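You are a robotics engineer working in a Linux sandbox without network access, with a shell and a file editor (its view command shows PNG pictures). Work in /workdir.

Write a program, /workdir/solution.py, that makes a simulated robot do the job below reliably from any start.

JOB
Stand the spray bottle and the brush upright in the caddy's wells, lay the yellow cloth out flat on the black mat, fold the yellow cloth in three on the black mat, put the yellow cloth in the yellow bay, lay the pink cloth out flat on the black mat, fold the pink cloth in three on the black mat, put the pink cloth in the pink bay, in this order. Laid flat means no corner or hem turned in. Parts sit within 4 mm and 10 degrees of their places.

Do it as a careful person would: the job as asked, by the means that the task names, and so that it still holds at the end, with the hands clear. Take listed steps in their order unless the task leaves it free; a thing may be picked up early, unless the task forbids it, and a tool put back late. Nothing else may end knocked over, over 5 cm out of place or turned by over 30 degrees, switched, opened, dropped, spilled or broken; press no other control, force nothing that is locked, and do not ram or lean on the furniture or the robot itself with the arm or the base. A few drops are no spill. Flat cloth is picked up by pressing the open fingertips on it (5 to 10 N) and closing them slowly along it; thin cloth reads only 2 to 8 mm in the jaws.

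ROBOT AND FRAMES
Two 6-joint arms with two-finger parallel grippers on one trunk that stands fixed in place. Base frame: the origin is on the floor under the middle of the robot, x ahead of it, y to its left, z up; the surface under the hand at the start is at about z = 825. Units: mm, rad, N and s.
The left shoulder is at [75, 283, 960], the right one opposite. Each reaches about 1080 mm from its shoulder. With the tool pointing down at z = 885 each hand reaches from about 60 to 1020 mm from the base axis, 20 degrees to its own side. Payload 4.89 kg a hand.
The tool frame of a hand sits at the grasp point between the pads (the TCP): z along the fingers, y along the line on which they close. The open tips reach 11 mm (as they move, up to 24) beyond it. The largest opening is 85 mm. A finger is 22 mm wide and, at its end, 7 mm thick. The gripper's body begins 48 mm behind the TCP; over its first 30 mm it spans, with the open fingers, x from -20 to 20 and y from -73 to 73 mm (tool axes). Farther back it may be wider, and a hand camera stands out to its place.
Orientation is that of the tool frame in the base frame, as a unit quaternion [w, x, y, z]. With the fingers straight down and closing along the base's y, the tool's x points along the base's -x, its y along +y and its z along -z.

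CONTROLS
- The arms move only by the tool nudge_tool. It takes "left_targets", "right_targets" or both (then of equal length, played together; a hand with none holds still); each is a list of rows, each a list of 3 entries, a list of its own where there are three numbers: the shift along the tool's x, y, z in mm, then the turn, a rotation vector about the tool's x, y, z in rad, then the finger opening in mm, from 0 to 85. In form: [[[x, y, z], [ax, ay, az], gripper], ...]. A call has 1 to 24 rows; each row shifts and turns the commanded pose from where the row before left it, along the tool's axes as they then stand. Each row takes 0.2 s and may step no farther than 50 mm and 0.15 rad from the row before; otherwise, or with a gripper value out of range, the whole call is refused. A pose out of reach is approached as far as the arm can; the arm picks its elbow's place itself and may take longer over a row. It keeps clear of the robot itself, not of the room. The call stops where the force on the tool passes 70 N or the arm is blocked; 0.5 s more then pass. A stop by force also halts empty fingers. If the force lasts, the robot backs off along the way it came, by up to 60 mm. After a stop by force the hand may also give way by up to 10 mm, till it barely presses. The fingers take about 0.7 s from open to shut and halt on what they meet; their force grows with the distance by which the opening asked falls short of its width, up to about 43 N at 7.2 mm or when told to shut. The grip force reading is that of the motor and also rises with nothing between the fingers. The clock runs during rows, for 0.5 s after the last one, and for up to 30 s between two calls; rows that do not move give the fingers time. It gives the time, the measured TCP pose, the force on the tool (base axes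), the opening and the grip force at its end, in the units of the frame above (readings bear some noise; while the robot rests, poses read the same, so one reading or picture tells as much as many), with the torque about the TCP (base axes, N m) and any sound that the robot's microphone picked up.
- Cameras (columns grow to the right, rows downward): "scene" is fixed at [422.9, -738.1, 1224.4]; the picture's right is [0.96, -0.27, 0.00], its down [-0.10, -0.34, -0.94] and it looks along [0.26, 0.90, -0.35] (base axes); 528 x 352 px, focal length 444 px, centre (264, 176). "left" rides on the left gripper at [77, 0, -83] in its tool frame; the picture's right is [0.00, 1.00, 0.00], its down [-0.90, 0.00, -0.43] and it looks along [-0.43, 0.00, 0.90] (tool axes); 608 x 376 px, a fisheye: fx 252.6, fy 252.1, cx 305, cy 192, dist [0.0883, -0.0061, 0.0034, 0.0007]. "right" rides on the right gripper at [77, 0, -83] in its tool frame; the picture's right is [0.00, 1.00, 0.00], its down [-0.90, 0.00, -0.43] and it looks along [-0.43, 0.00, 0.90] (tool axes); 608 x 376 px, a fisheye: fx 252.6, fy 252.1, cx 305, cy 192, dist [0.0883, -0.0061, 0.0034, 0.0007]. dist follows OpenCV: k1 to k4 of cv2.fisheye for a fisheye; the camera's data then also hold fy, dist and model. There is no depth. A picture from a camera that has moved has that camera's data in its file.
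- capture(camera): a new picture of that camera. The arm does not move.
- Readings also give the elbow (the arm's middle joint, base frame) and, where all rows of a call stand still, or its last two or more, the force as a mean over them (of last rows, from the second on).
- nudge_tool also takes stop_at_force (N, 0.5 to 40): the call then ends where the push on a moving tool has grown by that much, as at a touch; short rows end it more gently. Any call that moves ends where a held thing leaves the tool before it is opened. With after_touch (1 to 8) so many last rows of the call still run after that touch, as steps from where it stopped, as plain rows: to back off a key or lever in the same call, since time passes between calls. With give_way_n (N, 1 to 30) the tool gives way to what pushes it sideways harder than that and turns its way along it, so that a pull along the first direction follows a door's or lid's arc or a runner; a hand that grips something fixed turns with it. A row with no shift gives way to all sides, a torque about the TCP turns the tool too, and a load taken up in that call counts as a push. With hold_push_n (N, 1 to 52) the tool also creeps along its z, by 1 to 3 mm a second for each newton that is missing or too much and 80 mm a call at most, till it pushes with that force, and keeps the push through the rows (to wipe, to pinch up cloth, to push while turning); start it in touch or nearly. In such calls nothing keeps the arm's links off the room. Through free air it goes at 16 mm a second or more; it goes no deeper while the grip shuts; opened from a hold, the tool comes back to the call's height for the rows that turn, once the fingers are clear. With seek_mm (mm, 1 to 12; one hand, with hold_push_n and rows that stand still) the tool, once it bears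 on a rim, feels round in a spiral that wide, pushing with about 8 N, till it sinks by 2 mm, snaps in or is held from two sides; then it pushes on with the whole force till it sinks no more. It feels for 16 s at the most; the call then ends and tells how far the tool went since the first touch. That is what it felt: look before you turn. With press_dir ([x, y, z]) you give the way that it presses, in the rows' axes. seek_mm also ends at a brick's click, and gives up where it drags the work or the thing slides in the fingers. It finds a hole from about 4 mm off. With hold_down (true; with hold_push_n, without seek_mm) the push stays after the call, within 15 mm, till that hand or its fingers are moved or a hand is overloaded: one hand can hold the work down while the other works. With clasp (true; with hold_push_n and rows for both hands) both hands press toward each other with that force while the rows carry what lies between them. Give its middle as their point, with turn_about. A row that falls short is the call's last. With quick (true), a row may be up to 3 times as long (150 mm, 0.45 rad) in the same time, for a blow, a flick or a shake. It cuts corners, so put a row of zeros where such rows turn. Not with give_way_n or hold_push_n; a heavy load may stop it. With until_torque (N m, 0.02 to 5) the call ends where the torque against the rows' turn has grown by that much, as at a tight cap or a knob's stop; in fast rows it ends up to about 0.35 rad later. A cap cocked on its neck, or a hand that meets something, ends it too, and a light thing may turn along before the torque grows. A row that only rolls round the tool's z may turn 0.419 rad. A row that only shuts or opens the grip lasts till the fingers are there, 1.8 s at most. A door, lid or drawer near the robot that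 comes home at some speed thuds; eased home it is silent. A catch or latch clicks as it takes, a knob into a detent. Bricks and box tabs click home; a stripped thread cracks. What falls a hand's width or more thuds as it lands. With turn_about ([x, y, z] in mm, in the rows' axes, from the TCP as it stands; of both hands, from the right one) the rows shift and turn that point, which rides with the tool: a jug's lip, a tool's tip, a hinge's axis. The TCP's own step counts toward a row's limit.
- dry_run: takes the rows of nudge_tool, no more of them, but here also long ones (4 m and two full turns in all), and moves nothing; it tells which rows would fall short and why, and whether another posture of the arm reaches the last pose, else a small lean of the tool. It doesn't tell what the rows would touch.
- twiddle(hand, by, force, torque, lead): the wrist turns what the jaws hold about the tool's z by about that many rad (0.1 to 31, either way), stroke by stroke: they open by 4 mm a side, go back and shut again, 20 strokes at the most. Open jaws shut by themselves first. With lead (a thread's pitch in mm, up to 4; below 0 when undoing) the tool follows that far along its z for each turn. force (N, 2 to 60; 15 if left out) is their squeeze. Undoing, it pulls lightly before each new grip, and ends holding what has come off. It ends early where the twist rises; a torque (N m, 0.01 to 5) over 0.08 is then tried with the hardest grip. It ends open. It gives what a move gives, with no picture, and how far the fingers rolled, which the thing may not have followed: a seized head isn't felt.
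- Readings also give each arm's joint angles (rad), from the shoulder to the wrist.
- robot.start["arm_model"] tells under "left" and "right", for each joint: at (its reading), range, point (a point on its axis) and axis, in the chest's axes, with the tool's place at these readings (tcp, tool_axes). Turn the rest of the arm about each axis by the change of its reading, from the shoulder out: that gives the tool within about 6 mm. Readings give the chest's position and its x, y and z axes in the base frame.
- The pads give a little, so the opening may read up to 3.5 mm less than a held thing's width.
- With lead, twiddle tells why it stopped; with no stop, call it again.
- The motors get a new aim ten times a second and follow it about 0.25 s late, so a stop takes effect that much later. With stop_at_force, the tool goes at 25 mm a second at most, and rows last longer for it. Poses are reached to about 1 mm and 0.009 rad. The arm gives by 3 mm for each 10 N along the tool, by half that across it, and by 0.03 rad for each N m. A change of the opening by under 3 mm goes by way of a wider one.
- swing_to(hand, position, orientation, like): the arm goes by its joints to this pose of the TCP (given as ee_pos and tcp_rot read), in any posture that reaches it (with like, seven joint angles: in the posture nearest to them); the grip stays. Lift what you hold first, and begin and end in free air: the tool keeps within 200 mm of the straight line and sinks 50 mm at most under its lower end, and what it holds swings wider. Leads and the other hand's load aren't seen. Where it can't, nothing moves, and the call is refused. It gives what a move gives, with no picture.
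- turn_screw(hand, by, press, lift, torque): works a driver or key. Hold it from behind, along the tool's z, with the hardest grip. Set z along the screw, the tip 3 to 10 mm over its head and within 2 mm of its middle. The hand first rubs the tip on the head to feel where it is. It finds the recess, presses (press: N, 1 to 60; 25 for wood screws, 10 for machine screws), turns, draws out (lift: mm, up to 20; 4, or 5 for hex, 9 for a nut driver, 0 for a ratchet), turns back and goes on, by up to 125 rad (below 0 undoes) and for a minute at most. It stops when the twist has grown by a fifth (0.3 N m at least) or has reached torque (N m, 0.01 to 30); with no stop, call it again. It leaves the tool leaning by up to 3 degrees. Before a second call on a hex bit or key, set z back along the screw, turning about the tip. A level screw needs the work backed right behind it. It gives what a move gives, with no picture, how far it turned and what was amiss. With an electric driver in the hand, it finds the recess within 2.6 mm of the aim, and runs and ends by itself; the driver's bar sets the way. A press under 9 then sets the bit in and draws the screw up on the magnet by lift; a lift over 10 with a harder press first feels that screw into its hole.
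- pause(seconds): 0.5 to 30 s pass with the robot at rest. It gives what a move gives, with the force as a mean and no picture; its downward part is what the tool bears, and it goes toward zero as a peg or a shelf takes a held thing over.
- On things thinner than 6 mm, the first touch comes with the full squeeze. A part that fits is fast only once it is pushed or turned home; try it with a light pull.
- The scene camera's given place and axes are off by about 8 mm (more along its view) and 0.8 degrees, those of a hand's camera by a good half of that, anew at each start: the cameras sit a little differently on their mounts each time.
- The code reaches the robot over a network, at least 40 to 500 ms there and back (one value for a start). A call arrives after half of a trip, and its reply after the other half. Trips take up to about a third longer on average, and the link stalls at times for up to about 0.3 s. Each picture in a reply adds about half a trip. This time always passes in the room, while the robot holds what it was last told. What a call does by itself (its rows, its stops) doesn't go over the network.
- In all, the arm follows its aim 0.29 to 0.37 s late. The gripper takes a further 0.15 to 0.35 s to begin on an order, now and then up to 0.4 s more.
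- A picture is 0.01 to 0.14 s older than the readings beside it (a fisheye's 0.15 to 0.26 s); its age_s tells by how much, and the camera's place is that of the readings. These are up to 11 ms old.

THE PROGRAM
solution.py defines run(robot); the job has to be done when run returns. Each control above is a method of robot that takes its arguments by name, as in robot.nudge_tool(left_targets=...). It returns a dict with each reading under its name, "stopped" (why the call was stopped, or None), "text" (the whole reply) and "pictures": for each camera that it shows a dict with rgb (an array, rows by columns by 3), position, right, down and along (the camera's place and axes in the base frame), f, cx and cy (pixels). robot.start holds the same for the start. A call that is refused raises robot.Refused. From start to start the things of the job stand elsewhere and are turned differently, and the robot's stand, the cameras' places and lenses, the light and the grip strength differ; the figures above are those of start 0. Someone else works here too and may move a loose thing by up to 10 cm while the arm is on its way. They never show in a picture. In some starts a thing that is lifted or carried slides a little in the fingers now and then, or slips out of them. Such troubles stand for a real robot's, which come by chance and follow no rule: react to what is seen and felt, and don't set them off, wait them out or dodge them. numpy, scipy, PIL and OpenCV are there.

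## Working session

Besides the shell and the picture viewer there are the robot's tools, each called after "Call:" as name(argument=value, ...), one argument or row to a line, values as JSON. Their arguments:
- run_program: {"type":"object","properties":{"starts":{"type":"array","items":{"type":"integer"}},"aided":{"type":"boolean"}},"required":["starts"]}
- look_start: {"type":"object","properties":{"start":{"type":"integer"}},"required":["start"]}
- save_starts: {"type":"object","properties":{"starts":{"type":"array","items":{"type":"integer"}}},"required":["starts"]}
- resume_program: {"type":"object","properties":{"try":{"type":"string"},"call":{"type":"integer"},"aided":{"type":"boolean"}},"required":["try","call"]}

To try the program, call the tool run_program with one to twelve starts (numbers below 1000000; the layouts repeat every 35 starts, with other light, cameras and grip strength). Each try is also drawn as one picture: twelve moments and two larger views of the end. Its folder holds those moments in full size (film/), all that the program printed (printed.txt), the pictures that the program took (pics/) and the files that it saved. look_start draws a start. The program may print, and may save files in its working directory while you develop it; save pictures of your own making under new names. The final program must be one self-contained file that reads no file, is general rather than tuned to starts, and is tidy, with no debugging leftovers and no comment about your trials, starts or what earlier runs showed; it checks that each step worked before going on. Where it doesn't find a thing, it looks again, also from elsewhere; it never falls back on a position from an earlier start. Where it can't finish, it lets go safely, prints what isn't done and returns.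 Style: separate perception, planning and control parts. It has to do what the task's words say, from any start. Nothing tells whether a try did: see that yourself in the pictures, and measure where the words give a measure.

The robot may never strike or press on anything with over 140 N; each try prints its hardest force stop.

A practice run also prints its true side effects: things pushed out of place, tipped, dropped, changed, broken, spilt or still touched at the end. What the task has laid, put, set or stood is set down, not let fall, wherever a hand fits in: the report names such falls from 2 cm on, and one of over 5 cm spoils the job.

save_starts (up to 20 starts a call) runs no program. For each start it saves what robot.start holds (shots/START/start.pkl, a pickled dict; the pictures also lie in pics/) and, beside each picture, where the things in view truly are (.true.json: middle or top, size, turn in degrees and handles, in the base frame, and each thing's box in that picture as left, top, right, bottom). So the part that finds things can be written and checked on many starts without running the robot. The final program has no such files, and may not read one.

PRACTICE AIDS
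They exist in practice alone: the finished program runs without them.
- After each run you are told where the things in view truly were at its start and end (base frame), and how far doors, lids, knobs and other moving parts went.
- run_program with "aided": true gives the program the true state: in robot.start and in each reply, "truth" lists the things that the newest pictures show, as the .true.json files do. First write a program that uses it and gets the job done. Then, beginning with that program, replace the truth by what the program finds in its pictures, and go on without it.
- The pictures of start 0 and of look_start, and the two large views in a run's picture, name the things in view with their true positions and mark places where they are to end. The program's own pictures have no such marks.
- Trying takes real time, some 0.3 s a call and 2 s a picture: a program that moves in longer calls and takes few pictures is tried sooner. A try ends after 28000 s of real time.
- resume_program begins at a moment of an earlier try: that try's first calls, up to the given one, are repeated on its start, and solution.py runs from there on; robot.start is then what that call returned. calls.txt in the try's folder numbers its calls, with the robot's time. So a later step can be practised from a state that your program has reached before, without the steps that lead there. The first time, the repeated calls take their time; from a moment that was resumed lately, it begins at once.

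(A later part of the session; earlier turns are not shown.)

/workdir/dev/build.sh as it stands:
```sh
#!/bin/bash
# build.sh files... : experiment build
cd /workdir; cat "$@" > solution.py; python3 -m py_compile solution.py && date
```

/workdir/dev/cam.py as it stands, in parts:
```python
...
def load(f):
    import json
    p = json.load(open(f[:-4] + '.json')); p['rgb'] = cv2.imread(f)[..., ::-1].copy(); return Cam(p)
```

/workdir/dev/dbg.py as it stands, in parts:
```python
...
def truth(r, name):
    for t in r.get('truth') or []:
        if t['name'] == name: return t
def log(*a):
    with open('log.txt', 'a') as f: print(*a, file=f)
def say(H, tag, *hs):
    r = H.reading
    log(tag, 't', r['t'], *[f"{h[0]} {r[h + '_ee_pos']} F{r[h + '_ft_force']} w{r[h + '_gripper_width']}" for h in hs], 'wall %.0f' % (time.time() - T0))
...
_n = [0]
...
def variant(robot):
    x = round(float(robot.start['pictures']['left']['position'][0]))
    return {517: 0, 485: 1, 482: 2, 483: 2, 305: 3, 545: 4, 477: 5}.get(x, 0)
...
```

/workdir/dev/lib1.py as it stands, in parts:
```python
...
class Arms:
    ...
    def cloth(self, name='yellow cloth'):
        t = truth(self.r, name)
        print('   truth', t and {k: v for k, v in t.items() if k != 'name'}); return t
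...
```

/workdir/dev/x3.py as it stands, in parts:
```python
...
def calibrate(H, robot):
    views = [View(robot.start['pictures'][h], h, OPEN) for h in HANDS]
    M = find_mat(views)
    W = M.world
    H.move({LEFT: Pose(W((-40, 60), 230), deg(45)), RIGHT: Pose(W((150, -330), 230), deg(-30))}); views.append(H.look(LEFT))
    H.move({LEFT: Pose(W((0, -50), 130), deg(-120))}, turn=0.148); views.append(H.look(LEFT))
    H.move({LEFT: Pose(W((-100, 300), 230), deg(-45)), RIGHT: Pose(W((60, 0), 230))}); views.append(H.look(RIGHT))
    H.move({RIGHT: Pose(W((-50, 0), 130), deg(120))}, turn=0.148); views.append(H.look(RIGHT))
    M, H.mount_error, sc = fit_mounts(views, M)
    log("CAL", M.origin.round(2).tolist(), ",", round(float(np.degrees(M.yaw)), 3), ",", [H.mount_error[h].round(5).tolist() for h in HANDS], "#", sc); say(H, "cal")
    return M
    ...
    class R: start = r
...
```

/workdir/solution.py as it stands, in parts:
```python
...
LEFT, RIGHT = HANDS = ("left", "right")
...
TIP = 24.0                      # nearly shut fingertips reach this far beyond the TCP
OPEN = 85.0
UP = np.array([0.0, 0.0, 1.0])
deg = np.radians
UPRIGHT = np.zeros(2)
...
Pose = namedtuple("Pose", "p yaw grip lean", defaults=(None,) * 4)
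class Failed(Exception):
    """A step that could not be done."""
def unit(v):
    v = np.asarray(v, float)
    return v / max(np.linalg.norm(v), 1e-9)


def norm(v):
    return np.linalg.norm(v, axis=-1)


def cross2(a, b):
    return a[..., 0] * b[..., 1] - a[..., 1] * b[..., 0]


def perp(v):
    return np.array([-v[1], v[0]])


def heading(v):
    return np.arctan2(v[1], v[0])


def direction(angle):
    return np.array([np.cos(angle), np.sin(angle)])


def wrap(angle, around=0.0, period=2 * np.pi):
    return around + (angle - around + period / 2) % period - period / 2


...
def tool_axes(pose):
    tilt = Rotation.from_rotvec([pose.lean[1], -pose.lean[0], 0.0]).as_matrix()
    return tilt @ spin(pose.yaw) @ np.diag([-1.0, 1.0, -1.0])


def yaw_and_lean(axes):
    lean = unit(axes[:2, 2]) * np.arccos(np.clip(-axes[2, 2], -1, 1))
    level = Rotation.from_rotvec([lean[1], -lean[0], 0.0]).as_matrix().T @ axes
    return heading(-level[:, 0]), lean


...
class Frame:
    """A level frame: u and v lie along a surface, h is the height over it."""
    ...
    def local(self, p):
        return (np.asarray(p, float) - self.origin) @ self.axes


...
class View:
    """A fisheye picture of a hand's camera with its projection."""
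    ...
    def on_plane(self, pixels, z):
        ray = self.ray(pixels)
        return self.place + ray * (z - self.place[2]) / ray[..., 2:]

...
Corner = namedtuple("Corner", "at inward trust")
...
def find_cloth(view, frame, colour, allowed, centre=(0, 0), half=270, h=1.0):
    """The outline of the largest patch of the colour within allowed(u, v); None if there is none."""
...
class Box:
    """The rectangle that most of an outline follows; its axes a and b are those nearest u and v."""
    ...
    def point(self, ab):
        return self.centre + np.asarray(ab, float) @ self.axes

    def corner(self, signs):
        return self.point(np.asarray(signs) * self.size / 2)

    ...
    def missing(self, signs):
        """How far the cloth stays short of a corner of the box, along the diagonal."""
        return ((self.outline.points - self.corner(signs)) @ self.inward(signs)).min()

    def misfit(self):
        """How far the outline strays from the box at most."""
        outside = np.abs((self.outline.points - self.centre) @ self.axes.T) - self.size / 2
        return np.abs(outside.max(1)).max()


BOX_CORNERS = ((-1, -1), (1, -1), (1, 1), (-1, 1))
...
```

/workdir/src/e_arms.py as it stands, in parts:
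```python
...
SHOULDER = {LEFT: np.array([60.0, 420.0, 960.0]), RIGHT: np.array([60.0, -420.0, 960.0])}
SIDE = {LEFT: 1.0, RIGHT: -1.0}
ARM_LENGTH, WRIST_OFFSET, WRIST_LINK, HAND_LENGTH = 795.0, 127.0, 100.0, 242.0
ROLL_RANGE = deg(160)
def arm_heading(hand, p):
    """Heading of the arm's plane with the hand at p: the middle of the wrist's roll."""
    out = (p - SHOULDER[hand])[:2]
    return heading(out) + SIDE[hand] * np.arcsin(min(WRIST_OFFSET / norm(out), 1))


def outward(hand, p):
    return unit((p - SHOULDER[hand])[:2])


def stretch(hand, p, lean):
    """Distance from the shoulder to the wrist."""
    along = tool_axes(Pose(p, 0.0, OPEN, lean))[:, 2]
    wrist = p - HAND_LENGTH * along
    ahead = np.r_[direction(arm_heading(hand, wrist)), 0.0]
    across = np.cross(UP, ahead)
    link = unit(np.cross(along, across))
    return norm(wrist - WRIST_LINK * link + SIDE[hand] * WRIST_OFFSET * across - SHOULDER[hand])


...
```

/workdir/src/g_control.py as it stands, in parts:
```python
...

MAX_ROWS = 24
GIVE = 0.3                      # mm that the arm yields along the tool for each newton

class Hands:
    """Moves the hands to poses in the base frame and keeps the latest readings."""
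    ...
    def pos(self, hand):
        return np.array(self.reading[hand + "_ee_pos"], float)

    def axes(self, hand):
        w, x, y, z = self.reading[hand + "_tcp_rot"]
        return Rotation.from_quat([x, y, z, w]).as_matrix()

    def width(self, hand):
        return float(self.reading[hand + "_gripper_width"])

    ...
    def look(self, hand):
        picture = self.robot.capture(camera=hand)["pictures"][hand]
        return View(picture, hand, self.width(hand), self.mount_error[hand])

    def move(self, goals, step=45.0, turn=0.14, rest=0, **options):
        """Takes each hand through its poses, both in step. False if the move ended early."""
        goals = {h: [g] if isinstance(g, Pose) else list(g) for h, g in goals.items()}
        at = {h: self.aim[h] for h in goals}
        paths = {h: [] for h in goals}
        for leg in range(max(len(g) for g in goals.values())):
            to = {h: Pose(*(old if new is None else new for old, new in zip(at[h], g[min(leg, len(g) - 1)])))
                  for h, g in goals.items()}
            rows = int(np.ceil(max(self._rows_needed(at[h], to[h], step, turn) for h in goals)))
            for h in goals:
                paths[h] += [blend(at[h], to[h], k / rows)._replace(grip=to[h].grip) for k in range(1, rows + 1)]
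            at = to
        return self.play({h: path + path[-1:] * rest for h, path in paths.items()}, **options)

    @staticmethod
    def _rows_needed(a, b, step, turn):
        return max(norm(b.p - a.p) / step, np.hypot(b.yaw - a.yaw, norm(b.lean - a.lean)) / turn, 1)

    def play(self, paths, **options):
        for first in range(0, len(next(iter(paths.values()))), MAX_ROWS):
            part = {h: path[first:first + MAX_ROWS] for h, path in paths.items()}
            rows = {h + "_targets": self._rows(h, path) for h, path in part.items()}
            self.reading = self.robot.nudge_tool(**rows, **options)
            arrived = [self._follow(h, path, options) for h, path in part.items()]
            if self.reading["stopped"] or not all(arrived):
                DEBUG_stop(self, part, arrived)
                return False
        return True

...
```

View /tmp/m.jpg

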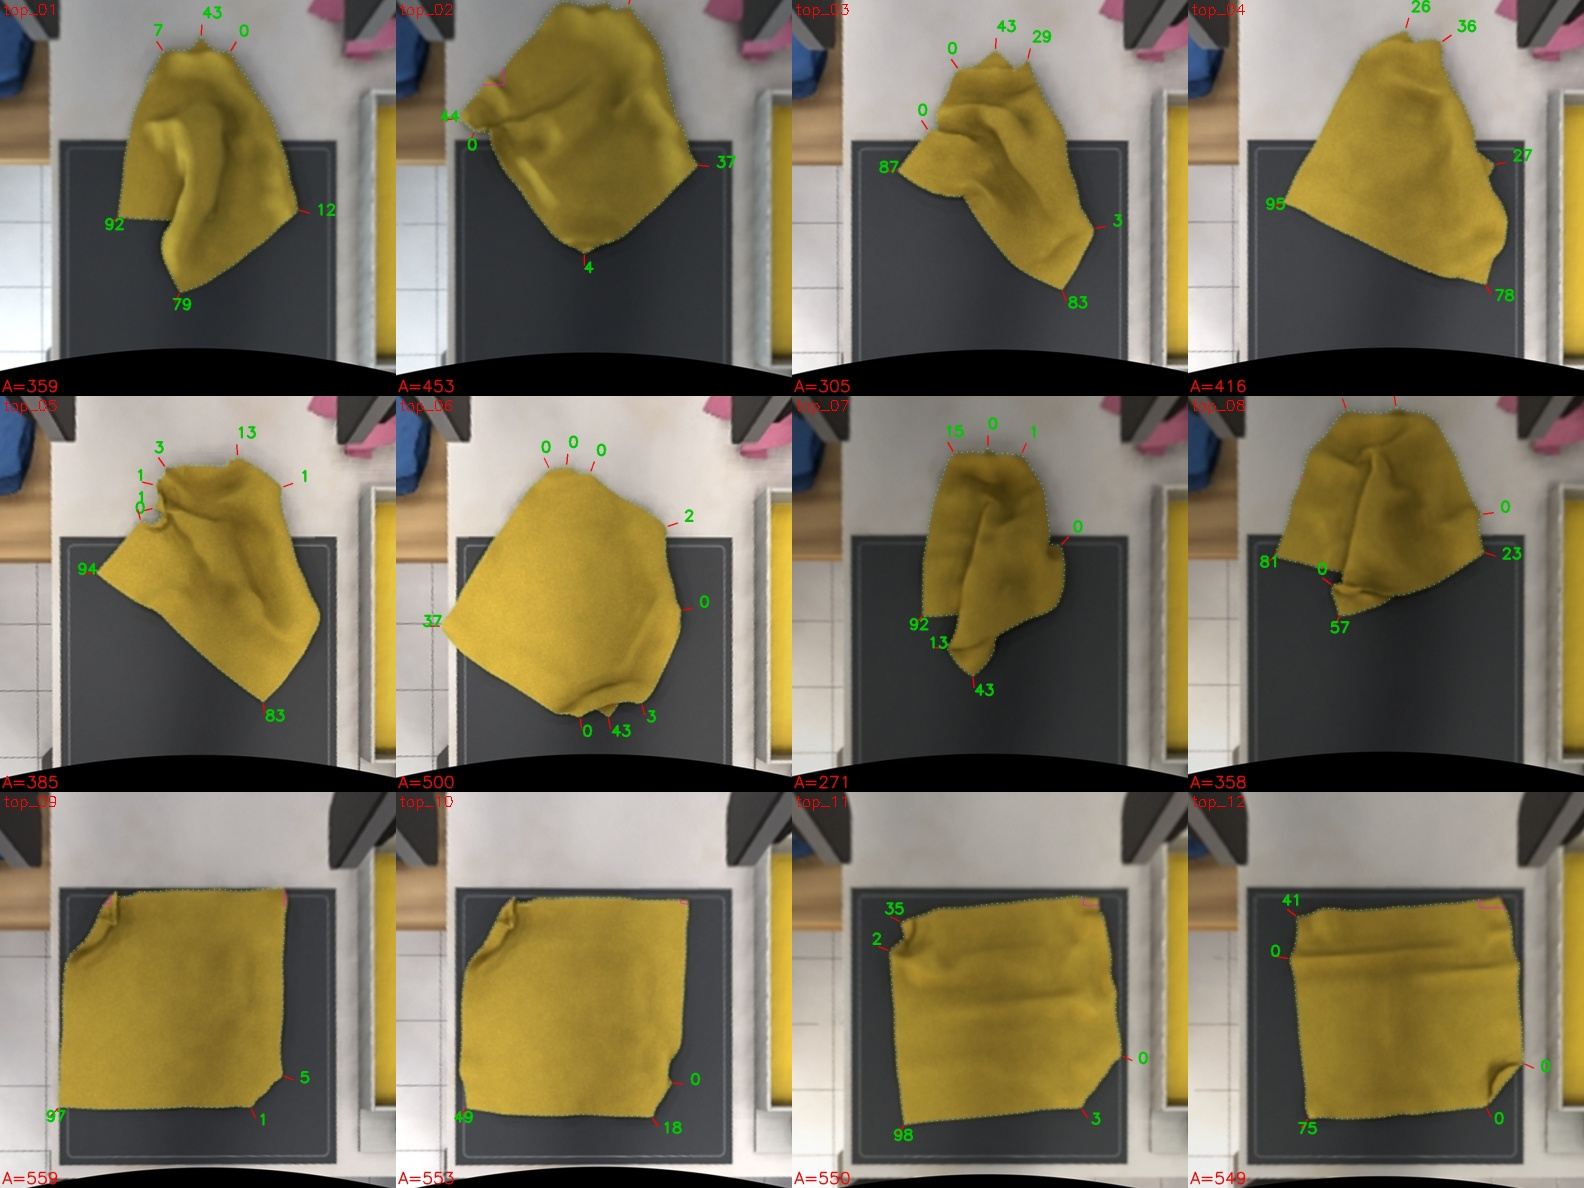

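```bash
cd /workdir && python3 - <<'EOF'
s=open('src/e_arms.py').read()
s=s[:s.index('def stretch(')]+'''def wrist(hand, p, lean):
    """Where the wrist's two outer joints meet, and the forearm's end."""
    along = tool_axes(Pose(p, 0.0, OPEN, lean))[:, 2]
    last = p - HAND_LENGTH * along
    across = np.cross(UP, np.r_[direction(arm_heading(hand, last)), 0.0])
    middle = last - WRIST_LINK * unit(np.cross(along, across))
    return middle, middle + SIDE[hand] * WRIST_OFFSET * across


def reaches(hand, p, lean=UPRIGHT):
    return norm(wrist(hand, p, lean)[1] - SHOULDER[hand]) <= ARM_LENGTH


def lean_to_reach(hand, p, toward=None):
    """The least lean, outward or along a given way, that brings p within reach."""
    toward = outward(hand, p) if toward is None else toward
    for angle in deg(np.arange(0, 56, 2.0)):
        if reaches(hand, p, angle * toward):
            break
    return angle * toward


def in_roll_range(hand, p, yaw):
    return abs(yaw - arm_heading(hand, p)) <= ROLL_RANGE


def tip_reach(opening):
    return np.interp(opening, [0, 20, 40, 60, 85], [TIP, 24.2, 22.8, 19.0, 11.0])


def hand_balls(hand, pose):
    """Balls that enclose a hand with its camera and wrist: centres and radii."""
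    half = pose.grip / 2
    fingers = ((half + 4, 10, 13), (half + 10, -15, 16), (half / 2 + 30, -40, 20), (half / 4 + 42, -68, 21))
    balls = np.array([(0, s * y, z, r) for s in (-1, 1) for y, z, r in fingers]
                     + [(0, 0, -100, 42), (0, 0, -150, 44), (0, 0, -200, 44), (0, 0, -250, 48),
                        (84, 0, -92, 30), (60, 0, -125, 28), (-52, 0, -150, 26)], float)
    middle, forearm = wrist(hand, pose.p, pose.lean)
    links = [middle, (middle + forearm) / 2, forearm]
    return np.r_[pose.p + balls[:, :3] @ tool_axes(pose).T, links], np.r_[balls[:, 3], 55, 55, 58]


def gap_between(left, right):
    (a, ra), (b, rb) = hand_balls(LEFT, left), hand_balls(RIGHT, right)
    return (norm(a[:, None] - b) - ra[:, None] - rb).min()
'''
s=s.replace("ARM_LENGTH, WRIST_OFFSET, WRIST_LINK, HAND_LENGTH = 795.0","ARM_LENGTH, WRIST_OFFSET, WRIST_LINK, HAND_LENGTH = 788.0")
open('src/e_arms.py','w').write(s)
EOF
cat > src/f_grips.py <<'EOF'


# ----------------------------------------------------------------------------
# Planning: where and how to pinch cloth (places and directions in the mat's frame)
# ----------------------------------------------------------------------------

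U, V = np.eye(2)
CLOTH_SIDE = 246.0
PINCH_OPENING, PINCH_INSET = 40.0, 28.0
SURE = 0.6                      # trust from which a tip counts as a cut corner
LEAST_GAP = 12.0

# A pinch: the TCP's place, the way from the outer finger to the inner one, and the hand's yaw.
Pinch = namedtuple("Pinch", "at inward yaw trust")

# A lane to lay cloth in: the way it is drawn, the left hand's side, and where the drawing starts.
Lane = namedtuple("Lane", "drag left start")
LANES = {1: Lane(V, -U, -165.0), -1: Lane(-U, V, -150.0)}


def pinch_options(mat, hand, corner, inset=PINCH_INSET):
    """The pinches of a corner that close along its bisector and that the wrist can roll to."""
    at = corner.at + inset * corner.inward
    yaws = mat.yaw + heading(corner.inward) + np.pi * (np.arange(-3, 3) + 0.5)
    return [Pinch(at, corner.inward, yaw, corner.trust) for yaw in yaws if in_roll_range(hand, mat.world(at), yaw)]


def pinch_pose(mat, pinch, h=TIP, grip=PINCH_OPENING):
    return Pose(mat.world(pinch.at, h), pinch.yaw, grip, UPRIGHT)


def turn_for(pinch, to_partner, swing, partner_side, drag):
    """How far a hand turns so that its corner lies square once the hem has swung and is drawn along."""
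    ridge = perp(pinch.inward) * np.sign(perp(pinch.inward) @ to_partner)
    return wrap(heading(partner_side + drag) - heading(ridge), swing)


def plan_pair(mat, options, left_side, drag, route):
    """Chooses a pinch for each hand and its turn, for a hem that ends with the left hand on left_side.

    route holds places that the hem's middle passes. Returns (pinches, turns), or None.
    """
    best = (LEAST_GAP, None)
    for left in options[LEFT]:
        for right in options[RIGHT]:
            pinches, hem = {LEFT: left, RIGHT: right}, left.at - right.at
            swing = wrap(heading(left_side) - heading(hem))
            turns = {h: turn_for(pinches[h], -SIDE[h] * hem, swing, -SIDE[h] * left_side, drag) for h in HANDS}
            half = min(norm(hem), CLOTH_SIDE - 60) / 2
            if not all(in_roll_range(h, mat.world(middle + SIDE[h] * half * left_side), pinches[h].yaw + turns[h])
                       for h in HANDS for middle in route):
                continue
            gaps = [gap_between(pinch_pose(mat, left), pinch_pose(mat, right))]
            for t in (0.0, 0.33, 0.67, 1.0):
                gaps.append(gap_between(*(Pose(mat.world(SIDE[h] * half * left_side), pinches[h].yaw + swing * (1 - t)
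                                               + turns[h] * t, 0.0, UPRIGHT) for h in HANDS)))
            rolled = sum(abs(pinches[h].yaw - arm_heading(h, mat.world(pinches[h].at))) for h in HANDS)
            merit = min(min(gaps), 50.0) - rolled
            if merit > best[0]:
                best = (merit, (pinches, turns))
    return best[1]


def plan_lay(mat, options):
    """The lane that keeps the cloth's upper face up, with pinches and turns; None if the hands don't fit."""
    if not (options[LEFT] and options[RIGHT]):
        return None
    left, right = options[LEFT][0], options[RIGHT][0]
    hem = left.at - right.at
    if abs(wrap(mat.yaw + heading(hem) - np.pi / 2)) > deg(95):
        return None
    if not all(reaches(h, mat.world(options[h][0].at, 110.0)) for h in HANDS):
        return None
    body = (0.1 + left.trust) * left.inward + (0.1 + right.trust) * right.inward
    lane = LANES[1 if cross2(hem, body) > 0 else -1]
    plan = plan_pair(mat, options, lane.left, lane.drag, [lane.start * lane.drag, 110 * lane.drag])
    return plan and (lane, *plan)


def pair_merit(a, b, distance):
    """How likely two tips are to be the ends of one hem."""
    return (0.12 + a) * (0.12 + b) * np.interp(distance, [150, 190, 262, 290], [0, 1, 1, 0])
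EOF
python3 - <<'EOF'
s=open('/workdir/src/g_control.py').read()
s=s.replace('''    def move(self, goals, step=45.0, turn=0.14, rest=0, **options):
        """Takes each hand through its poses, both in step. False if the move ended early."""
''','''    def move(self, goals, step=45.0, rest=0, **options):
        """Takes each hand through its poses, both in step. False if the move ended early."""
        return self.play(self.paths(goals, step, rest), **options)

    def paths(self, goals, step=45.0, rest=0):
''').replace("        return self.play({h: path + path[-1:] * rest for h, path in paths.items()}, **options)\n",'''        return {h: path + path[-1:] * rest for h, path in paths.items()}

    def least_gap(self, paths):
        """How near the hands come to each other on these paths."""
        rows = len(next(iter(paths.values())))
        return min(gap_between(*(paths[h][k] if h in paths else self.aim[h] for h in HANDS)) for k in range(rows))
''').replace("self._rows_needed(at[h], to[h], step, turn)","self._rows_needed(at[h], to[h], step)").replace("def _rows_needed(a, b, step, turn)","def _rows_needed(a, b, step)").replace("/ turn, 1)","/ ROW_TURN, 1)").replace("MAX_ROWS = 24\n","MAX_ROWS, ROW_TURN = 24, 0.145\n")
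s=s.replace('''    def play(self, paths, **options):
''','''    def play(self, paths, **options):
        DEBUG_gap(self, paths)
''')
open('/workdir/src/g_control.py','w').write(s)
s=open('/workdir/dev/x3.py').read()
open('/workdir/dev/x3.py','w').write(s.replace(", turn=0.148",""))
EOF
cat >> dev/dbg.py <<'EOF'
def DEBUG_gap(H, paths):
    g = H.least_gap(paths)
    if g < 10: log('  !! GAP', round(g), 't', H.reading['t'])
_s = [0]
def DEBUG_snap(H, hand, tag):
    _s[0] += 1; cv2.imwrite('s%02d_%s_%s.jpg' % (_s[0], hand[0], tag), H.look(hand).rgb[40:310, 155:455, ::-1])
EOF
cat > src/h_skills.py <<'EOF'


# ----------------------------------------------------------------------------
# Control: getting about over the table
# ----------------------------------------------------------------------------

CLEAR = 165.0                   # height at which the fingers pass over everything on the table
PARKED = {LEFT: ((-170.0, 380.0), deg(-45)), RIGHT: ((150.0, -330.0), deg(45))}


class Bench:
    """The hands at work over the mat."""

    def __init__(self, hands, mat):
        self.hands, self.mat = hands, mat

    def where(self, hand):
        return self.mat.local(self.hands.aim[hand].p)

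    def along(self, uv):
        """A direction on the mat, in the base frame."""
        return self.mat.axes[:, :2] @ uv

    def parked(self, hand):
        at, yaw = PARKED[hand]
        return Pose(self.mat.world(at, 240.0), yaw, OPEN, UPRIGHT)

    def _over(self, hand, goal):
        """Up, across and down to a pose."""
        here, there = self.where(hand), self.mat.local(goal.p)
        if norm(there - here) < 2 and abs(goal.yaw - self.hands.aim[hand].yaw) < 0.01:
            return [goal]
        return [Pose(self.mat.world(here, max(here[2], CLEAR))),
                goal._replace(p=self.mat.world(there, max(there[2], CLEAR))), goal]

    def travel(self, goals):
        """Takes empty hands to their poses: together, or one by one where they would meet."""
        for order in ([list(goals)], [[h] for h in goals], [[h] for h in reversed(goals)]):
            if self._stays_clear(order, goals):
                for group in order:
                    self.hands.move({h: self._over(h, goals[h]) for h in group})
                return
        if len(goals) == 1:
            raise Failed("the other hand is in the way")
        for hand in HANDS:
            self.hands.move({hand: self._over(hand, self.parked(hand))})
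        for hand in HANDS:
            self.travel({hand: goals[hand]})

    def _stays_clear(self, order, goals):
        hands, start = self.hands, dict(self.hands.aim)
        least = min(LEAST_GAP, gap_between(start[LEFT], start[RIGHT]) - 1)
        clear = True
        for group in order:
            paths = hands.paths({h: self._over(h, goals[h]) for h in group})
            clear = clear and hands.least_gap(paths) >= least
            hands.aim.update({h: path[-1] for h, path in paths.items()})
        hands.aim = start
        return clear


# ----------------------------------------------------------------------------
# Control: handling cloth
# ----------------------------------------------------------------------------

PINCH_PUSH, STROKE_PUSH = 7.0, 3.0
LEAST_CLOTH = 1.0               # opening below which the jaws are empty


class ClothHands(Bench):
    """Pinches, lays and smooths cloth. held has the pinch of each hand that holds some."""

    def __init__(self, hands, mat):
        super().__init__(hands, mat)
        self.held = {}

    def inward(self, hand):
        """The way from the outer finger to the inner one, as the hand now stands."""
        pinch = self.held[hand]
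        return direction(heading(pinch.inward) + self.hands.aim[hand].yaw - pinch.yaw)

    def holding(self):
        return all(self.hands.width(h) > LEAST_CLOTH for h in self.held)

    def _work_jaws(self, openings, shifts, push):
        """Goes through openings while pressing down; each hand shifts by so much per mm of opening."""
        paths = {}
        for hand, shift in shifts.items():
            start = self.hands.aim[hand]
            paths[hand] = [start] * 3
            for k, opening in enumerate(openings):
                creep = 0.03 * (k % 2)          # rows that move keep to their time
                offset = self.along(shift) * (opening - start.grip) + creep * self.along(U)
                lower = tip_reach(start.grip) - tip_reach(opening)
                paths[hand].append(start._replace(p=start.p + offset - lower * UP, grip=opening))
        self.hands.play(paths, hold_push_n=push)

    def pinch(self, pinches, opening=PINCH_OPENING, floor=0.0):
        """Presses open fingertips on the cloth and draws the outer one in. True if all hold it."""
        self.travel({h: pinch_pose(self.mat, p, floor + 70.0, opening) for h, p in pinches.items()})
        self.hands.move({h: pinch_pose(self.mat, p, floor + tip_reach(opening) + 3, opening)
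                         for h, p in pinches.items()}, step=20.0)
        self._work_jaws(np.r_[np.linspace(opening, 0, 9)[1:], 0, 0, 0],
                        {h: -p.inward / 2 for h, p in pinches.items()}, PINCH_PUSH)
        self.held.update(pinches)
        self.hands.move({h: Pose(self.mat.world(self.where(h), floor + TIP + 14)) for h in pinches}, step=10.0)
        say(self.hands, ' pinched', *pinches)
        return self.holding()

    def let_go(self, hands=None):
        """Lowers what the hands hold, opens them and lifts them off."""
        hands = list(self.held) if hands is None else hands
        if not hands:
            return
        self.hands.move({h: Pose(self.mat.world(self.where(h), min(self.where(h)[2], TIP + 18))) for h in hands})
        self.hands.move({h: Pose(grip=50.0) for h in hands})
        self._lift_off(hands)

    def _lift_off(self, hands):
        self.hands.move({h: Pose(self.hands.aim[h].p + 50 * UP) for h in hands}, step=25.0)
        for hand in hands:
            self.held.pop(hand, None)
            DEBUG_snap(self.hands, hand, 'off')

    def undo_pinch(self, hands):
        """Sets a pinched corner down with its tip outward and draws the pleat out flat."""
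        if not hands:
            return
        legs = ((-6.0, TIP + 13), (8.0, TIP + 3))
        self.hands.move({h: [Pose(self.mat.world(self.where(h)[:2] + d * self.inward(h), z)) for d, z in legs]
                         for h in hands}, step=8.0)
        self.stroke({h: -8.0 * self.inward(h) for h in hands})
        self._work_jaws(np.r_[np.linspace(0, 60, 11)[1:], 60], {h: -self.inward(h) / 2 for h in hands}, STROKE_PUSH)
        self._lift_off(hands)

    def sweep_open(self, hands, floor=0.0):
        """Lets go of a corner that was turned over and brushes its tip on, away from the cloth."""
        if not hands:
            return
        self.hands.move({h: Pose(self.mat.world(self.where(h), floor + TIP + 5)) for h in hands}, step=8.0)
        self.hands.move({h: Pose(grip=30.0) for h in hands})
        self.hands.move({h: Pose(self.hands.aim[h].p + 55 * self.along(self.inward(h))) for h in hands}, step=8.0)
        self._lift_off(hands)

    def stroke(self, shifts, push=STROKE_PUSH):
        """Slides fingertips that nearly touch along the surface while they press on it."""
        paths = self.hands.paths({h: Pose(self.hands.aim[h].p + self.along(s)) for h, s in shifts.items()}, step=6.0)
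        self.hands.play({h: [self.hands.aim[h]] * 3 + path for h, path in paths.items()}, hold_push_n=push)

    def trail_out(self, turn):
        """Lets the cloth hang from the left hand and draws it out along the table."""
        world, start = self.mat.world, self.where(LEFT)
        yaw = self.hands.aim[LEFT].yaw + turn
        self.hands.move({LEFT: [Pose(world(start, 90.0)), Pose(world(0.6 * start, 250.0), lean=UPRIGHT),
                                Pose(world((10, -50), 385.0), yaw), Pose(world((20, -125), 385.0))]})
        self.hands.move({LEFT: [Pose(world(at, h)) for at, h in (((20, -125), 350.0), ((10, -10), 295.0),
                                                                 ((-10, 205), 70.0), ((-10, 235), 45.0))]}, step=35.0)
        say(self.hands, ' trailed', LEFT)
        return self.holding()

    def lay_out(self, lane, turns):
        """Lifts the cloth with both hands, draws its hem taut and lays it down along the lane."""
        world = self.mat.world
        start = {h: self.where(h)[:2] for h in HANDS}
        yaws = {h: self.hands.aim[h].yaw for h in HANDS}
        middle, hem = (start[LEFT] + start[RIGHT]) / 2, start[LEFT] - start[RIGHT]
        swing = wrap(heading(lane.left) - heading(hem))
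        goals = {h: [] for h in HANDS}
        for t, height in ((0.15, 110.0), (0.4, 200.0), (0.7, 270.0), (1.0, 285.0)):
            centre = middle * (1 - t) + 0.7 * lane.start * lane.drag * t
            half = direction(heading(hem) + swing * t) * norm(hem) / 2
            for h in HANDS:
                goals[h].append(Pose(world(centre + SIDE[h] * half, height), yaws[h] + turns[h] * t))
        if not (self.hands.move(goals) and self.holding()):
            return False

        def hem_at(span, along, height):
            return {h: Pose(world(SIDE[h] * span / 2 * lane.left + along * lane.drag, height)) for h in HANDS}

        self.hands.move(hem_at(CLOTH_SIDE + 20, 0.7 * lane.start, 285.0), step=3.0, stop_at_force=1.5)
        span = norm(self.hands.pos(LEFT) - self.hands.pos(RIGHT)) - 8
        say(self.hands, ' taut %.0f' % span, LEFT, RIGHT)
        if not self.holding():
            return False
        stages = [hem_at(span, *stage) for stage in ((lane.start, 262.0), (lane.start + 65, 228.0), (70.0, 62.0), (98.0, 42.0))]
        return self.hands.move({h: [stage[h] for stage in stages] for h in HANDS}, step=30.0) and self.holding()

    def set_down(self, drag):
        """Releases cloth that was drawn along, each hand in the way that suits what it holds."""
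        sure = [h for h, pinch in self.held.items() if pinch.trust >= 0.35]
        self.undo_pinch([h for h in sure if self.inward(h) @ drag < 0])
        self.sweep_open([h for h in sure if h in self.held])
        self.let_go()
EOF
cat > dev/e9.py <<'EOF'
class Job:
    def __init__(self, H, M, colour, robot):
        self.H, self.M, self.colour, self.robot = H, M, colour, robot
        self.C = ClothHands(H, M); self.rng = np.random.default_rng(int(robot.start['pictures']['left']['rgb'].sum()))
    def survey(self, centre=(0, 0)):
        C, c = self.C, np.array(centre, float)
        goals = {RIGHT: Pose(self.M.world(c + [0, 45], 255), deg(45), OPEN, UPRIGHT)}
        if LEFT not in C.held: goals[LEFT] = C.parked(LEFT)
        C.travel(goals)
        o = find_cloth(self.H.look(RIGHT), self.M, self.colour, free, c)
        log('view', _n[0], 'area %.0f' % o.area, [(int(k.at[0]), int(k.at[1]), int(100 * k.trust)) for k in o.corners if k.trust > 0.1])
        return o
    def one_hand(self, c):
        C, M = self.C, self.M
        turn = wrap(heading(-V) - heading(c.inward))
        opts = [(p, t) for p in pinch_options(M, LEFT, c) for t in turn + np.pi * np.arange(-2, 3) if all(in_roll_range(LEFT, M.world((0, v)), p.yaw + t) for v in (-130, 235))]
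        p, t = min(opts, key=lambda o: abs(o[0].yaw + 0.4) + abs(o[1]) + 10 * (abs(wrap(o[1] - turn)) > 1))
        log('ONE', c.at, round(c.trust, 2))
        C.travel({RIGHT: C.parked(RIGHT)})
        if not (C.pinch({LEFT: p}) and C.trail_out(t)): C.let_go(); return
        o = self.survey((0, -20))
        held = Pinch(C.where(LEFT)[:2], C.inward(LEFT), self.H.aim[LEFT].yaw, p.trust)
        tip = held.at - 35 * held.inward
        length = norm(o.points - tip).max(); log('  length', round(length))
        for k in sorted(o.corners, key=lambda k: -pair_merit(p.trust, k.trust, norm(k.at - tip))):
            if pair_merit(p.trust, k.trust, norm(k.at - tip)) < 0.25: break
            plan = plan_lay(M, {LEFT: [held], RIGHT: pinch_options(M, RIGHT, k)})
            if plan:
                log('SECOND', k.at, round(k.trust, 2), plan[0].drag)
                if C.pinch({RIGHT: plan[1][RIGHT]}):
                    C.lay_out(plan[0], plan[2]); C.set_down(plan[0].drag); return
                C.let_go([RIGHT]); break
        C.set_down(V)
    def best_pair(self, o):
        pairs = [(pair_merit(a.trust, b.trust, norm(a.at - b.at)) * self.rng.uniform(0.9, 1.1), a, b) for a in o.corners for b in o.corners if a is not b]
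        for m, a, b in sorted(pairs, key=lambda p: -p[0]):
            if m < 0.12: break
            plan = plan_lay(self.M, {LEFT: pinch_options(self.M, LEFT, a), RIGHT: pinch_options(self.M, RIGHT, b)})
            if plan:
                log('PAIR', round(m, 2), a.at, b.at, plan[0].drag); return plan
    def fix(self, box, s, op):
        C, M, H = self.C, self.M, self.H
        hand = LEFT if s[1] > 0 else RIGHT; other = RIGHT if hand == LEFT else LEFT
        d, miss, K = box.inward(s), box.missing(s), box.corner(s)
        yaw = lambda h: wrap(M.yaw + heading(d) + np.pi / 2, arm_heading(h, M.world(K)), np.pi)
        pose = lambda h, t, z, g=0: Pose(M.world(K + t * d, z), yaw(h), g, UPRIGHT)
        log('FIX', s, op, round(miss))
        C.travel({hand: pose(hand, miss + 10, 75, 85), other: pose(other, 300, 75)}); DEBUG_snap(H, hand, 'pre%d' % miss)
        if op == 'tip':      # press just inside the rim, draw out
            H.move({hand: [pose(hand, miss + 8, 60), pose(hand, miss + 8, TIP + 4)], other: [Pose(), pose(other, 300, TIP + 3)]}, step=20)
            C.stroke({hand: -d * (miss + 12), other: 0 * d})
        elif op == 'iron':
            H.move({hand: [pose(hand, 2 * miss + 15, 60), pose(hand, 2 * miss + 15, TIP + 4)], other: [Pose(), pose(other, 300, TIP + 3)]}, step=20)
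            C.stroke({hand: -d * (2 * miss + 20), other: 0 * d})
        elif op == 'brush':
            H.move({hand: [pose(hand, 2 * miss + 20, 60), pose(hand, 2 * miss + 20, TIP + 3)], other: [Pose(), pose(other, 300, TIP)]}, step=20)
            H.move({hand: pose(hand, -10, TIP + 3)}, step=8)
        elif op == 'drag':   # other hand draws the sheet away while this one rests on the rim
            H.move({hand: [pose(hand, miss + 12, 60), pose(hand, miss + 12, TIP + 5)]}, step=20)
            H.move({other: pose(other, 300, 140)})
            C.stroke({hand: d * 30})
        H.move({hand: Pose(H.aim[hand].p + 40 * UP), other: Pose(H.aim[other].p + 40 * UP)})
        H.move({hand: pose(hand, miss + 10, 75, 85)}); DEBUG_snap(H, hand, op)
    def fold(self, side, line, style):
        """side: -1 or 1 along a; line: distance of the fold from that hem"""
        C, M, H = self.C, self.M, self.H
        box = Box(self.survey()); a, b = box.axes; drag = -side * a
        log('FOLD', side, style, box.centre, box.size, round(np.degrees(box.angle), 1))
        if style == 'diag':
            cs = {h: Corner(box.corner((side, SIDE[h])) + max(box.missing((side, SIDE[h])), 0) * box.inward((side, SIDE[h])), box.inward((side, SIDE[h])), 1.0) for h in HANDS}
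            plan = plan_pair(M, {h: pinch_options(M, h, cs[h], 20) for h in HANDS}, b, drag, [box.centre])
            pinches, turns = plan
        else:
            cs = {h: Corner(box.corner((side, SIDE[h])) - SIDE[h] * 18 * b, drag, 1.0) for h in HANDS}
            pinches = {h: min(pinch_options(M, h, cs[h], 16), key=lambda p: abs(wrap(p.yaw - M.yaw - heading(-SIDE[h] * b)))) for h in HANDS}; turns = {h: 0.0 for h in HANDS}
        if not C.pinch(pinches, 40 if style == 'diag' else 32): C.let_go(); return False
        at = {h: C.where(h)[:2] for h in HANDS}; y0 = {h: H.aim[h].yaw for h in HANDS}
        hinge = box.point((side * (box.size[0] / 2 - line), 0))
        r = {h: (hinge - at[h]) @ drag for h in HANDS}
        arc = lambda h, t: Pose(M.world(at[h] + drag * (r[h] * (1 - np.cos(t)) - 6 * (t / np.pi)), TIP + 6 + 0.8 * r[h] * np.sin(t)), y0[h] + turns[h] * t / np.pi)
        H.move({h: [arc(h, t) for t in np.linspace(0, np.pi, 9)[1:]] for h in HANDS}, step=15); say(H, ' flipped', LEFT, RIGHT)
        for h in HANDS: DEBUG_snap(H, h, 'flip')
        for h in HANDS: C.held[h] = C.held[h]
        C.sweep_open(list(HANDS), 2 if side < 0 else 4)
        return True
    def carry(self, bay):
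        C, M, H = self.C, self.M, self.H
        box = Box(self.survey()); a, b = box.axes
        log('CARRY', box.centre, box.size, round(np.degrees(box.angle), 1))
        pinches = {h: min(pinch_options(M, h, Corner(box.point((0, SIDE[h] * box.size[1] / 2)), -SIDE[h] * b, 1.0), 24), key=lambda p: abs(p.yaw - M.yaw)) for h in HANDS}
        if not C.pinch(pinches): C.let_go(); return False
        half = norm(C.where(LEFT) - C.where(RIGHT)) / 2
        H.move({h: [Pose(M.world(C.where(h), 110)), Pose(M.world(bay + SIDE[h] * half * V + 10 * V, 110), M.yaw)] for h in HANDS}, step=25); say(H, ' over', LEFT, RIGHT)
        self.robot.capture(camera='scene')
        for h in HANDS: DEBUG_snap(H, h, 'carry')
        H.move({h: Pose(M.world(C.where(h), 45)) for h in HANDS}, step=15)
        self.M.origin[2] += 2
        C.undo_pinch([LEFT]); H.move({LEFT: Pose(H.aim[LEFT].p + 100 * UP + 80 * C.along(V))})
        H.move({RIGHT: Pose(M.world(C.where(RIGHT)[:2] - 8 * V, 43))}, step=10)
        C.let_go([RIGHT])
        self.M.origin[2] -= 2
        C.travel({LEFT: C.parked(LEFT), RIGHT: Pose(M.world(bay + [0, 0], 200), deg(-45), OPEN, UPRIGHT)})
        cv2.imwrite('bay.jpg', H.look(RIGHT).rgb[..., ::-1])

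def run(robot):
    H = Hands(robot)
    M = calibrate(H, robot); W = M.world
    J = Job(H, M, 'yellow', robot); C = J.C; k = variant(robot)
    C.travel({LEFT: Pose(W((-20, 280), 160), deg(-45), OPEN, UPRIGHT), RIGHT: C.parked(RIGHT)})
    o = find_cloth(H.look(LEFT), M, 'yellow', free, (0, 290), 150, 5)
    J.one_hand(min(o.corners, key=lambda c: c.at[0]))
    for rep in range(4):
        o = J.survey()
        if o.hidden.any(): o = J.survey((0, np.clip(o.centre[1], 0, 80)))
        box = Box(o)
        if o.area > 53000 and box.size.min() > 225: break
        plan = J.best_pair(o)
        if plan:
            if C.pinch(plan[1]): C.lay_out(plan[0], plan[2]); C.set_down(plan[0].drag)
            else: C.let_go()
        else: J.one_hand(max(o.corners, key=lambda c: c.trust + norm(c.at - o.centre) / 400))
    else: return
    ops = ['tip', 'iron', 'brush', 'drag']; n = k
    for rep in range(4):
        log('BOX', box.centre, box.size, round(np.degrees(box.angle), 1), [round(box.missing(s)) for s in BOX_CORNERS], round(box.misfit(), 1))
        s = max(BOX_CORNERS, key=box.missing)
        if box.missing(s) < 5: break
        J.fix(box, s, 'tip' if rep == 0 and box.missing(s) < 15 else ops[n % 4]); n += 1
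        box = Box(J.survey())
    log(truth(robot.capture(camera='scene'), 'yellow cloth'))
    style = ('diag', 'straight')[k % 2]
    for side in (-1, 1):
        J.fold(side, 82, style) or J.fold(side, 82, style)
    J.carry(np.array([242.0, 52.6]))
    log(truth(robot.capture(camera='scene'), 'yellow cloth')); say(H, 'end')
EOF
dev/build.sh src/{a_geometry,b_camera,d_cloth,e_arms,f_grips,g_control,h_skills}.py dev/{dbg,x3,e9}.py
cat > dev/fake.py <<'EOF'
"""Runs solution.py against a kinematic stand-in, with pictures redrawn from a flat drawing, to catch plain bugs."""
import sys, pickle, os, glob
exec(open('/workdir/solution.py').read())
class Fake:
    class Refused(Exception): pass
    def __init__(s, start, states):
        s.start = pickle.load(open('/workdir/shots/%d/start.pkl' % start, 'rb')); s.r = {k: v for k, v in s.start.items() if k != 'pictures'}
        s.p = {h: np.array(s.r[h + '_ee_pos'], float) for h in HANDS}; s.R = {h: Rotation.from_quat([0, 1, 0, 0]).as_matrix() for h in HANDS}
        s.r['stopped'] = None; s.r['text'] = ''; s.calls = 0; s.states = states; s.M = Frame([541, 42, 827], deg(-45))
    def nudge_tool(s, **k):
        s.calls += 1; n = None
        for h in HANDS:
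            rows = k.get(h + '_targets')
            if not rows: continue
            assert len(rows) <= 24 and n in (None, len(rows)); n = len(rows)
            for d, t, g in rows:
                assert norm(d) <= 50 and norm(t) <= 0.15 and 0 <= g <= 85, (d, t, g)
                s.p[h] = s.p[h] + s.R[h] @ d; s.R[h] = s.R[h] @ Rotation.from_rotvec(t).as_matrix()
                y, l = yaw_and_lean(s.R[h])
                if norm(wrist(h, s.p[h], l)[1] - SHOULDER[h]) > 800: log('  !! REACH', h, s.M.local(s.p[h]).round(), round(norm(wrist(h, s.p[h], l)[1] - SHOULDER[h])))
                if k.get('stop_at_force') and len([1 for x in HANDS if k.get(x + '_targets')]) == 2 and norm(s.p[LEFT] - s.p[RIGHT]) > 200: break
            x, y, z, w = Rotation.from_matrix(s.R[h]).as_quat()
            s.r[h + '_ee_pos'] = s.p[h].round(1).tolist(); s.r[h + '_tcp_rot'] = [w, x, y, z]; s.r[h + '_gripper_width'] = max(g, 2.5)
        s.r['t'] += 0.2 * n + 0.5
        return dict(s.r)
    def pause(s, seconds): return dict(s.r)
    def capture(s, camera):
        if camera == 'scene': return {'pictures': {}}
        h = camera; pic = dict(s.start['pictures'][h]); R = s.R[h]
        pic.update(position=s.p[h] + R @ [77, 0, -83], right=R @ [0, 1, 0], down=R @ unit([-0.9, 0, -0.43]), along=R @ unit([-0.43, 0, 0.9]))
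        v = View(pic, h, 85); px = np.stack(np.meshgrid(np.arange(608), np.arange(376)), -1)
        q = s.M.local(v.on_plane(px, 827))[..., :2]; img = np.full((376, 608, 3), 200, np.uint8); img[(np.abs(q) < 153).all(-1)] = 55
        poly = np.array(s.states(s), float); top = np.zeros((2000, 2000), np.uint8); cv2.fillPoly(top, [np.int32(poly * 2 + 1000)], 1)
        i = np.clip(q * 2 + 1000, 0, 1999).astype(int); img[top[i[..., 1], i[..., 0]] > 0] = (190, 150, 30)
        pic['rgb'] = cv2.GaussianBlur(img, (0, 0), 0.7); return {'pictures': {h: pic}}
def states(s):
    t = open('log.txt').read() if os.path.exists('log.txt') else ''
    if t.count(' flipped') == 2: return [(-41, -123), (41, -123), (41, 123), (-41, 123)]
    if t.count(' flipped') == 1: return [(-41, -123), (123, -123), (123, 123), (-41, 123)]
    if 'taut' in t: return [(-123, -123), (100, -123), (123, -100), (123, 123), (-123, 123)]
    if 'trailed' in t: return [(-10, 260), (-110, 40), (-40, 10), (20, -80), (90, -10), (60, 100)]
    return [(-103, 268), (-50, 235), (50, 235), (70, 330), (-75, 320)]
if __name__ == '__main__':
    os.makedirs('/tmp/f', exist_ok=True); os.chdir('/tmp/f'); os.system('rm -f *')
    def calibrate(H, robot): return Frame([541, 42, 827], deg(-45))
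    f = Fake(int(sys.argv[1]), states)
    if len(sys.argv) > 2: variant = lambda r: int(sys.argv[2])
    run(f); print('calls', f.calls, 't', f.r['t'])
EOF
python3 dev/fake.py 7 0; cut -c1-150 /tmp/f/log.txt | grep -v "pinched\|view";  python3 dev/fake.py 7 1; grep '!!' /tmp/f/log.txt | cut -c1-150
```

```text
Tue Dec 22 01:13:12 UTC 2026
ONE [-102.04  269.04] 0.95
 trailed t 20.6 l [700.1, 215.2, 871.7] F[0.0, 0.0, -1.0] w2.5 wall 1
  length 350
SECOND [-109.01   40.7 ] 0.98 [-1. -0.]Traceback (most recent call last):
  File "/workdir/dev/fake.py", line 48, in <module>
    run(f); print('calls', f.calls, 't', f.r['t'])
    ~~~^^^
  File "<string>", line 1029, in run
  File "<string>", line 948, in one_hand
  File "<string>", line 750, in pinch
  File "<string>", line 694, in travel
Failed: the other hand is in the way
Traceback (most recent call last):
  File "/workdir/dev/fake.py", line 48, in <module>
    run(f); print('calls', f.calls, 't', f.r['t'])
    ~~~^^^
  File "<string>", line 1029, in run
  File "<string>", line 948, in one_hand
  File "<string>", line 750, in pinch
  File "<string>", line 694, in travel
Failed: the other hand is in the way
```

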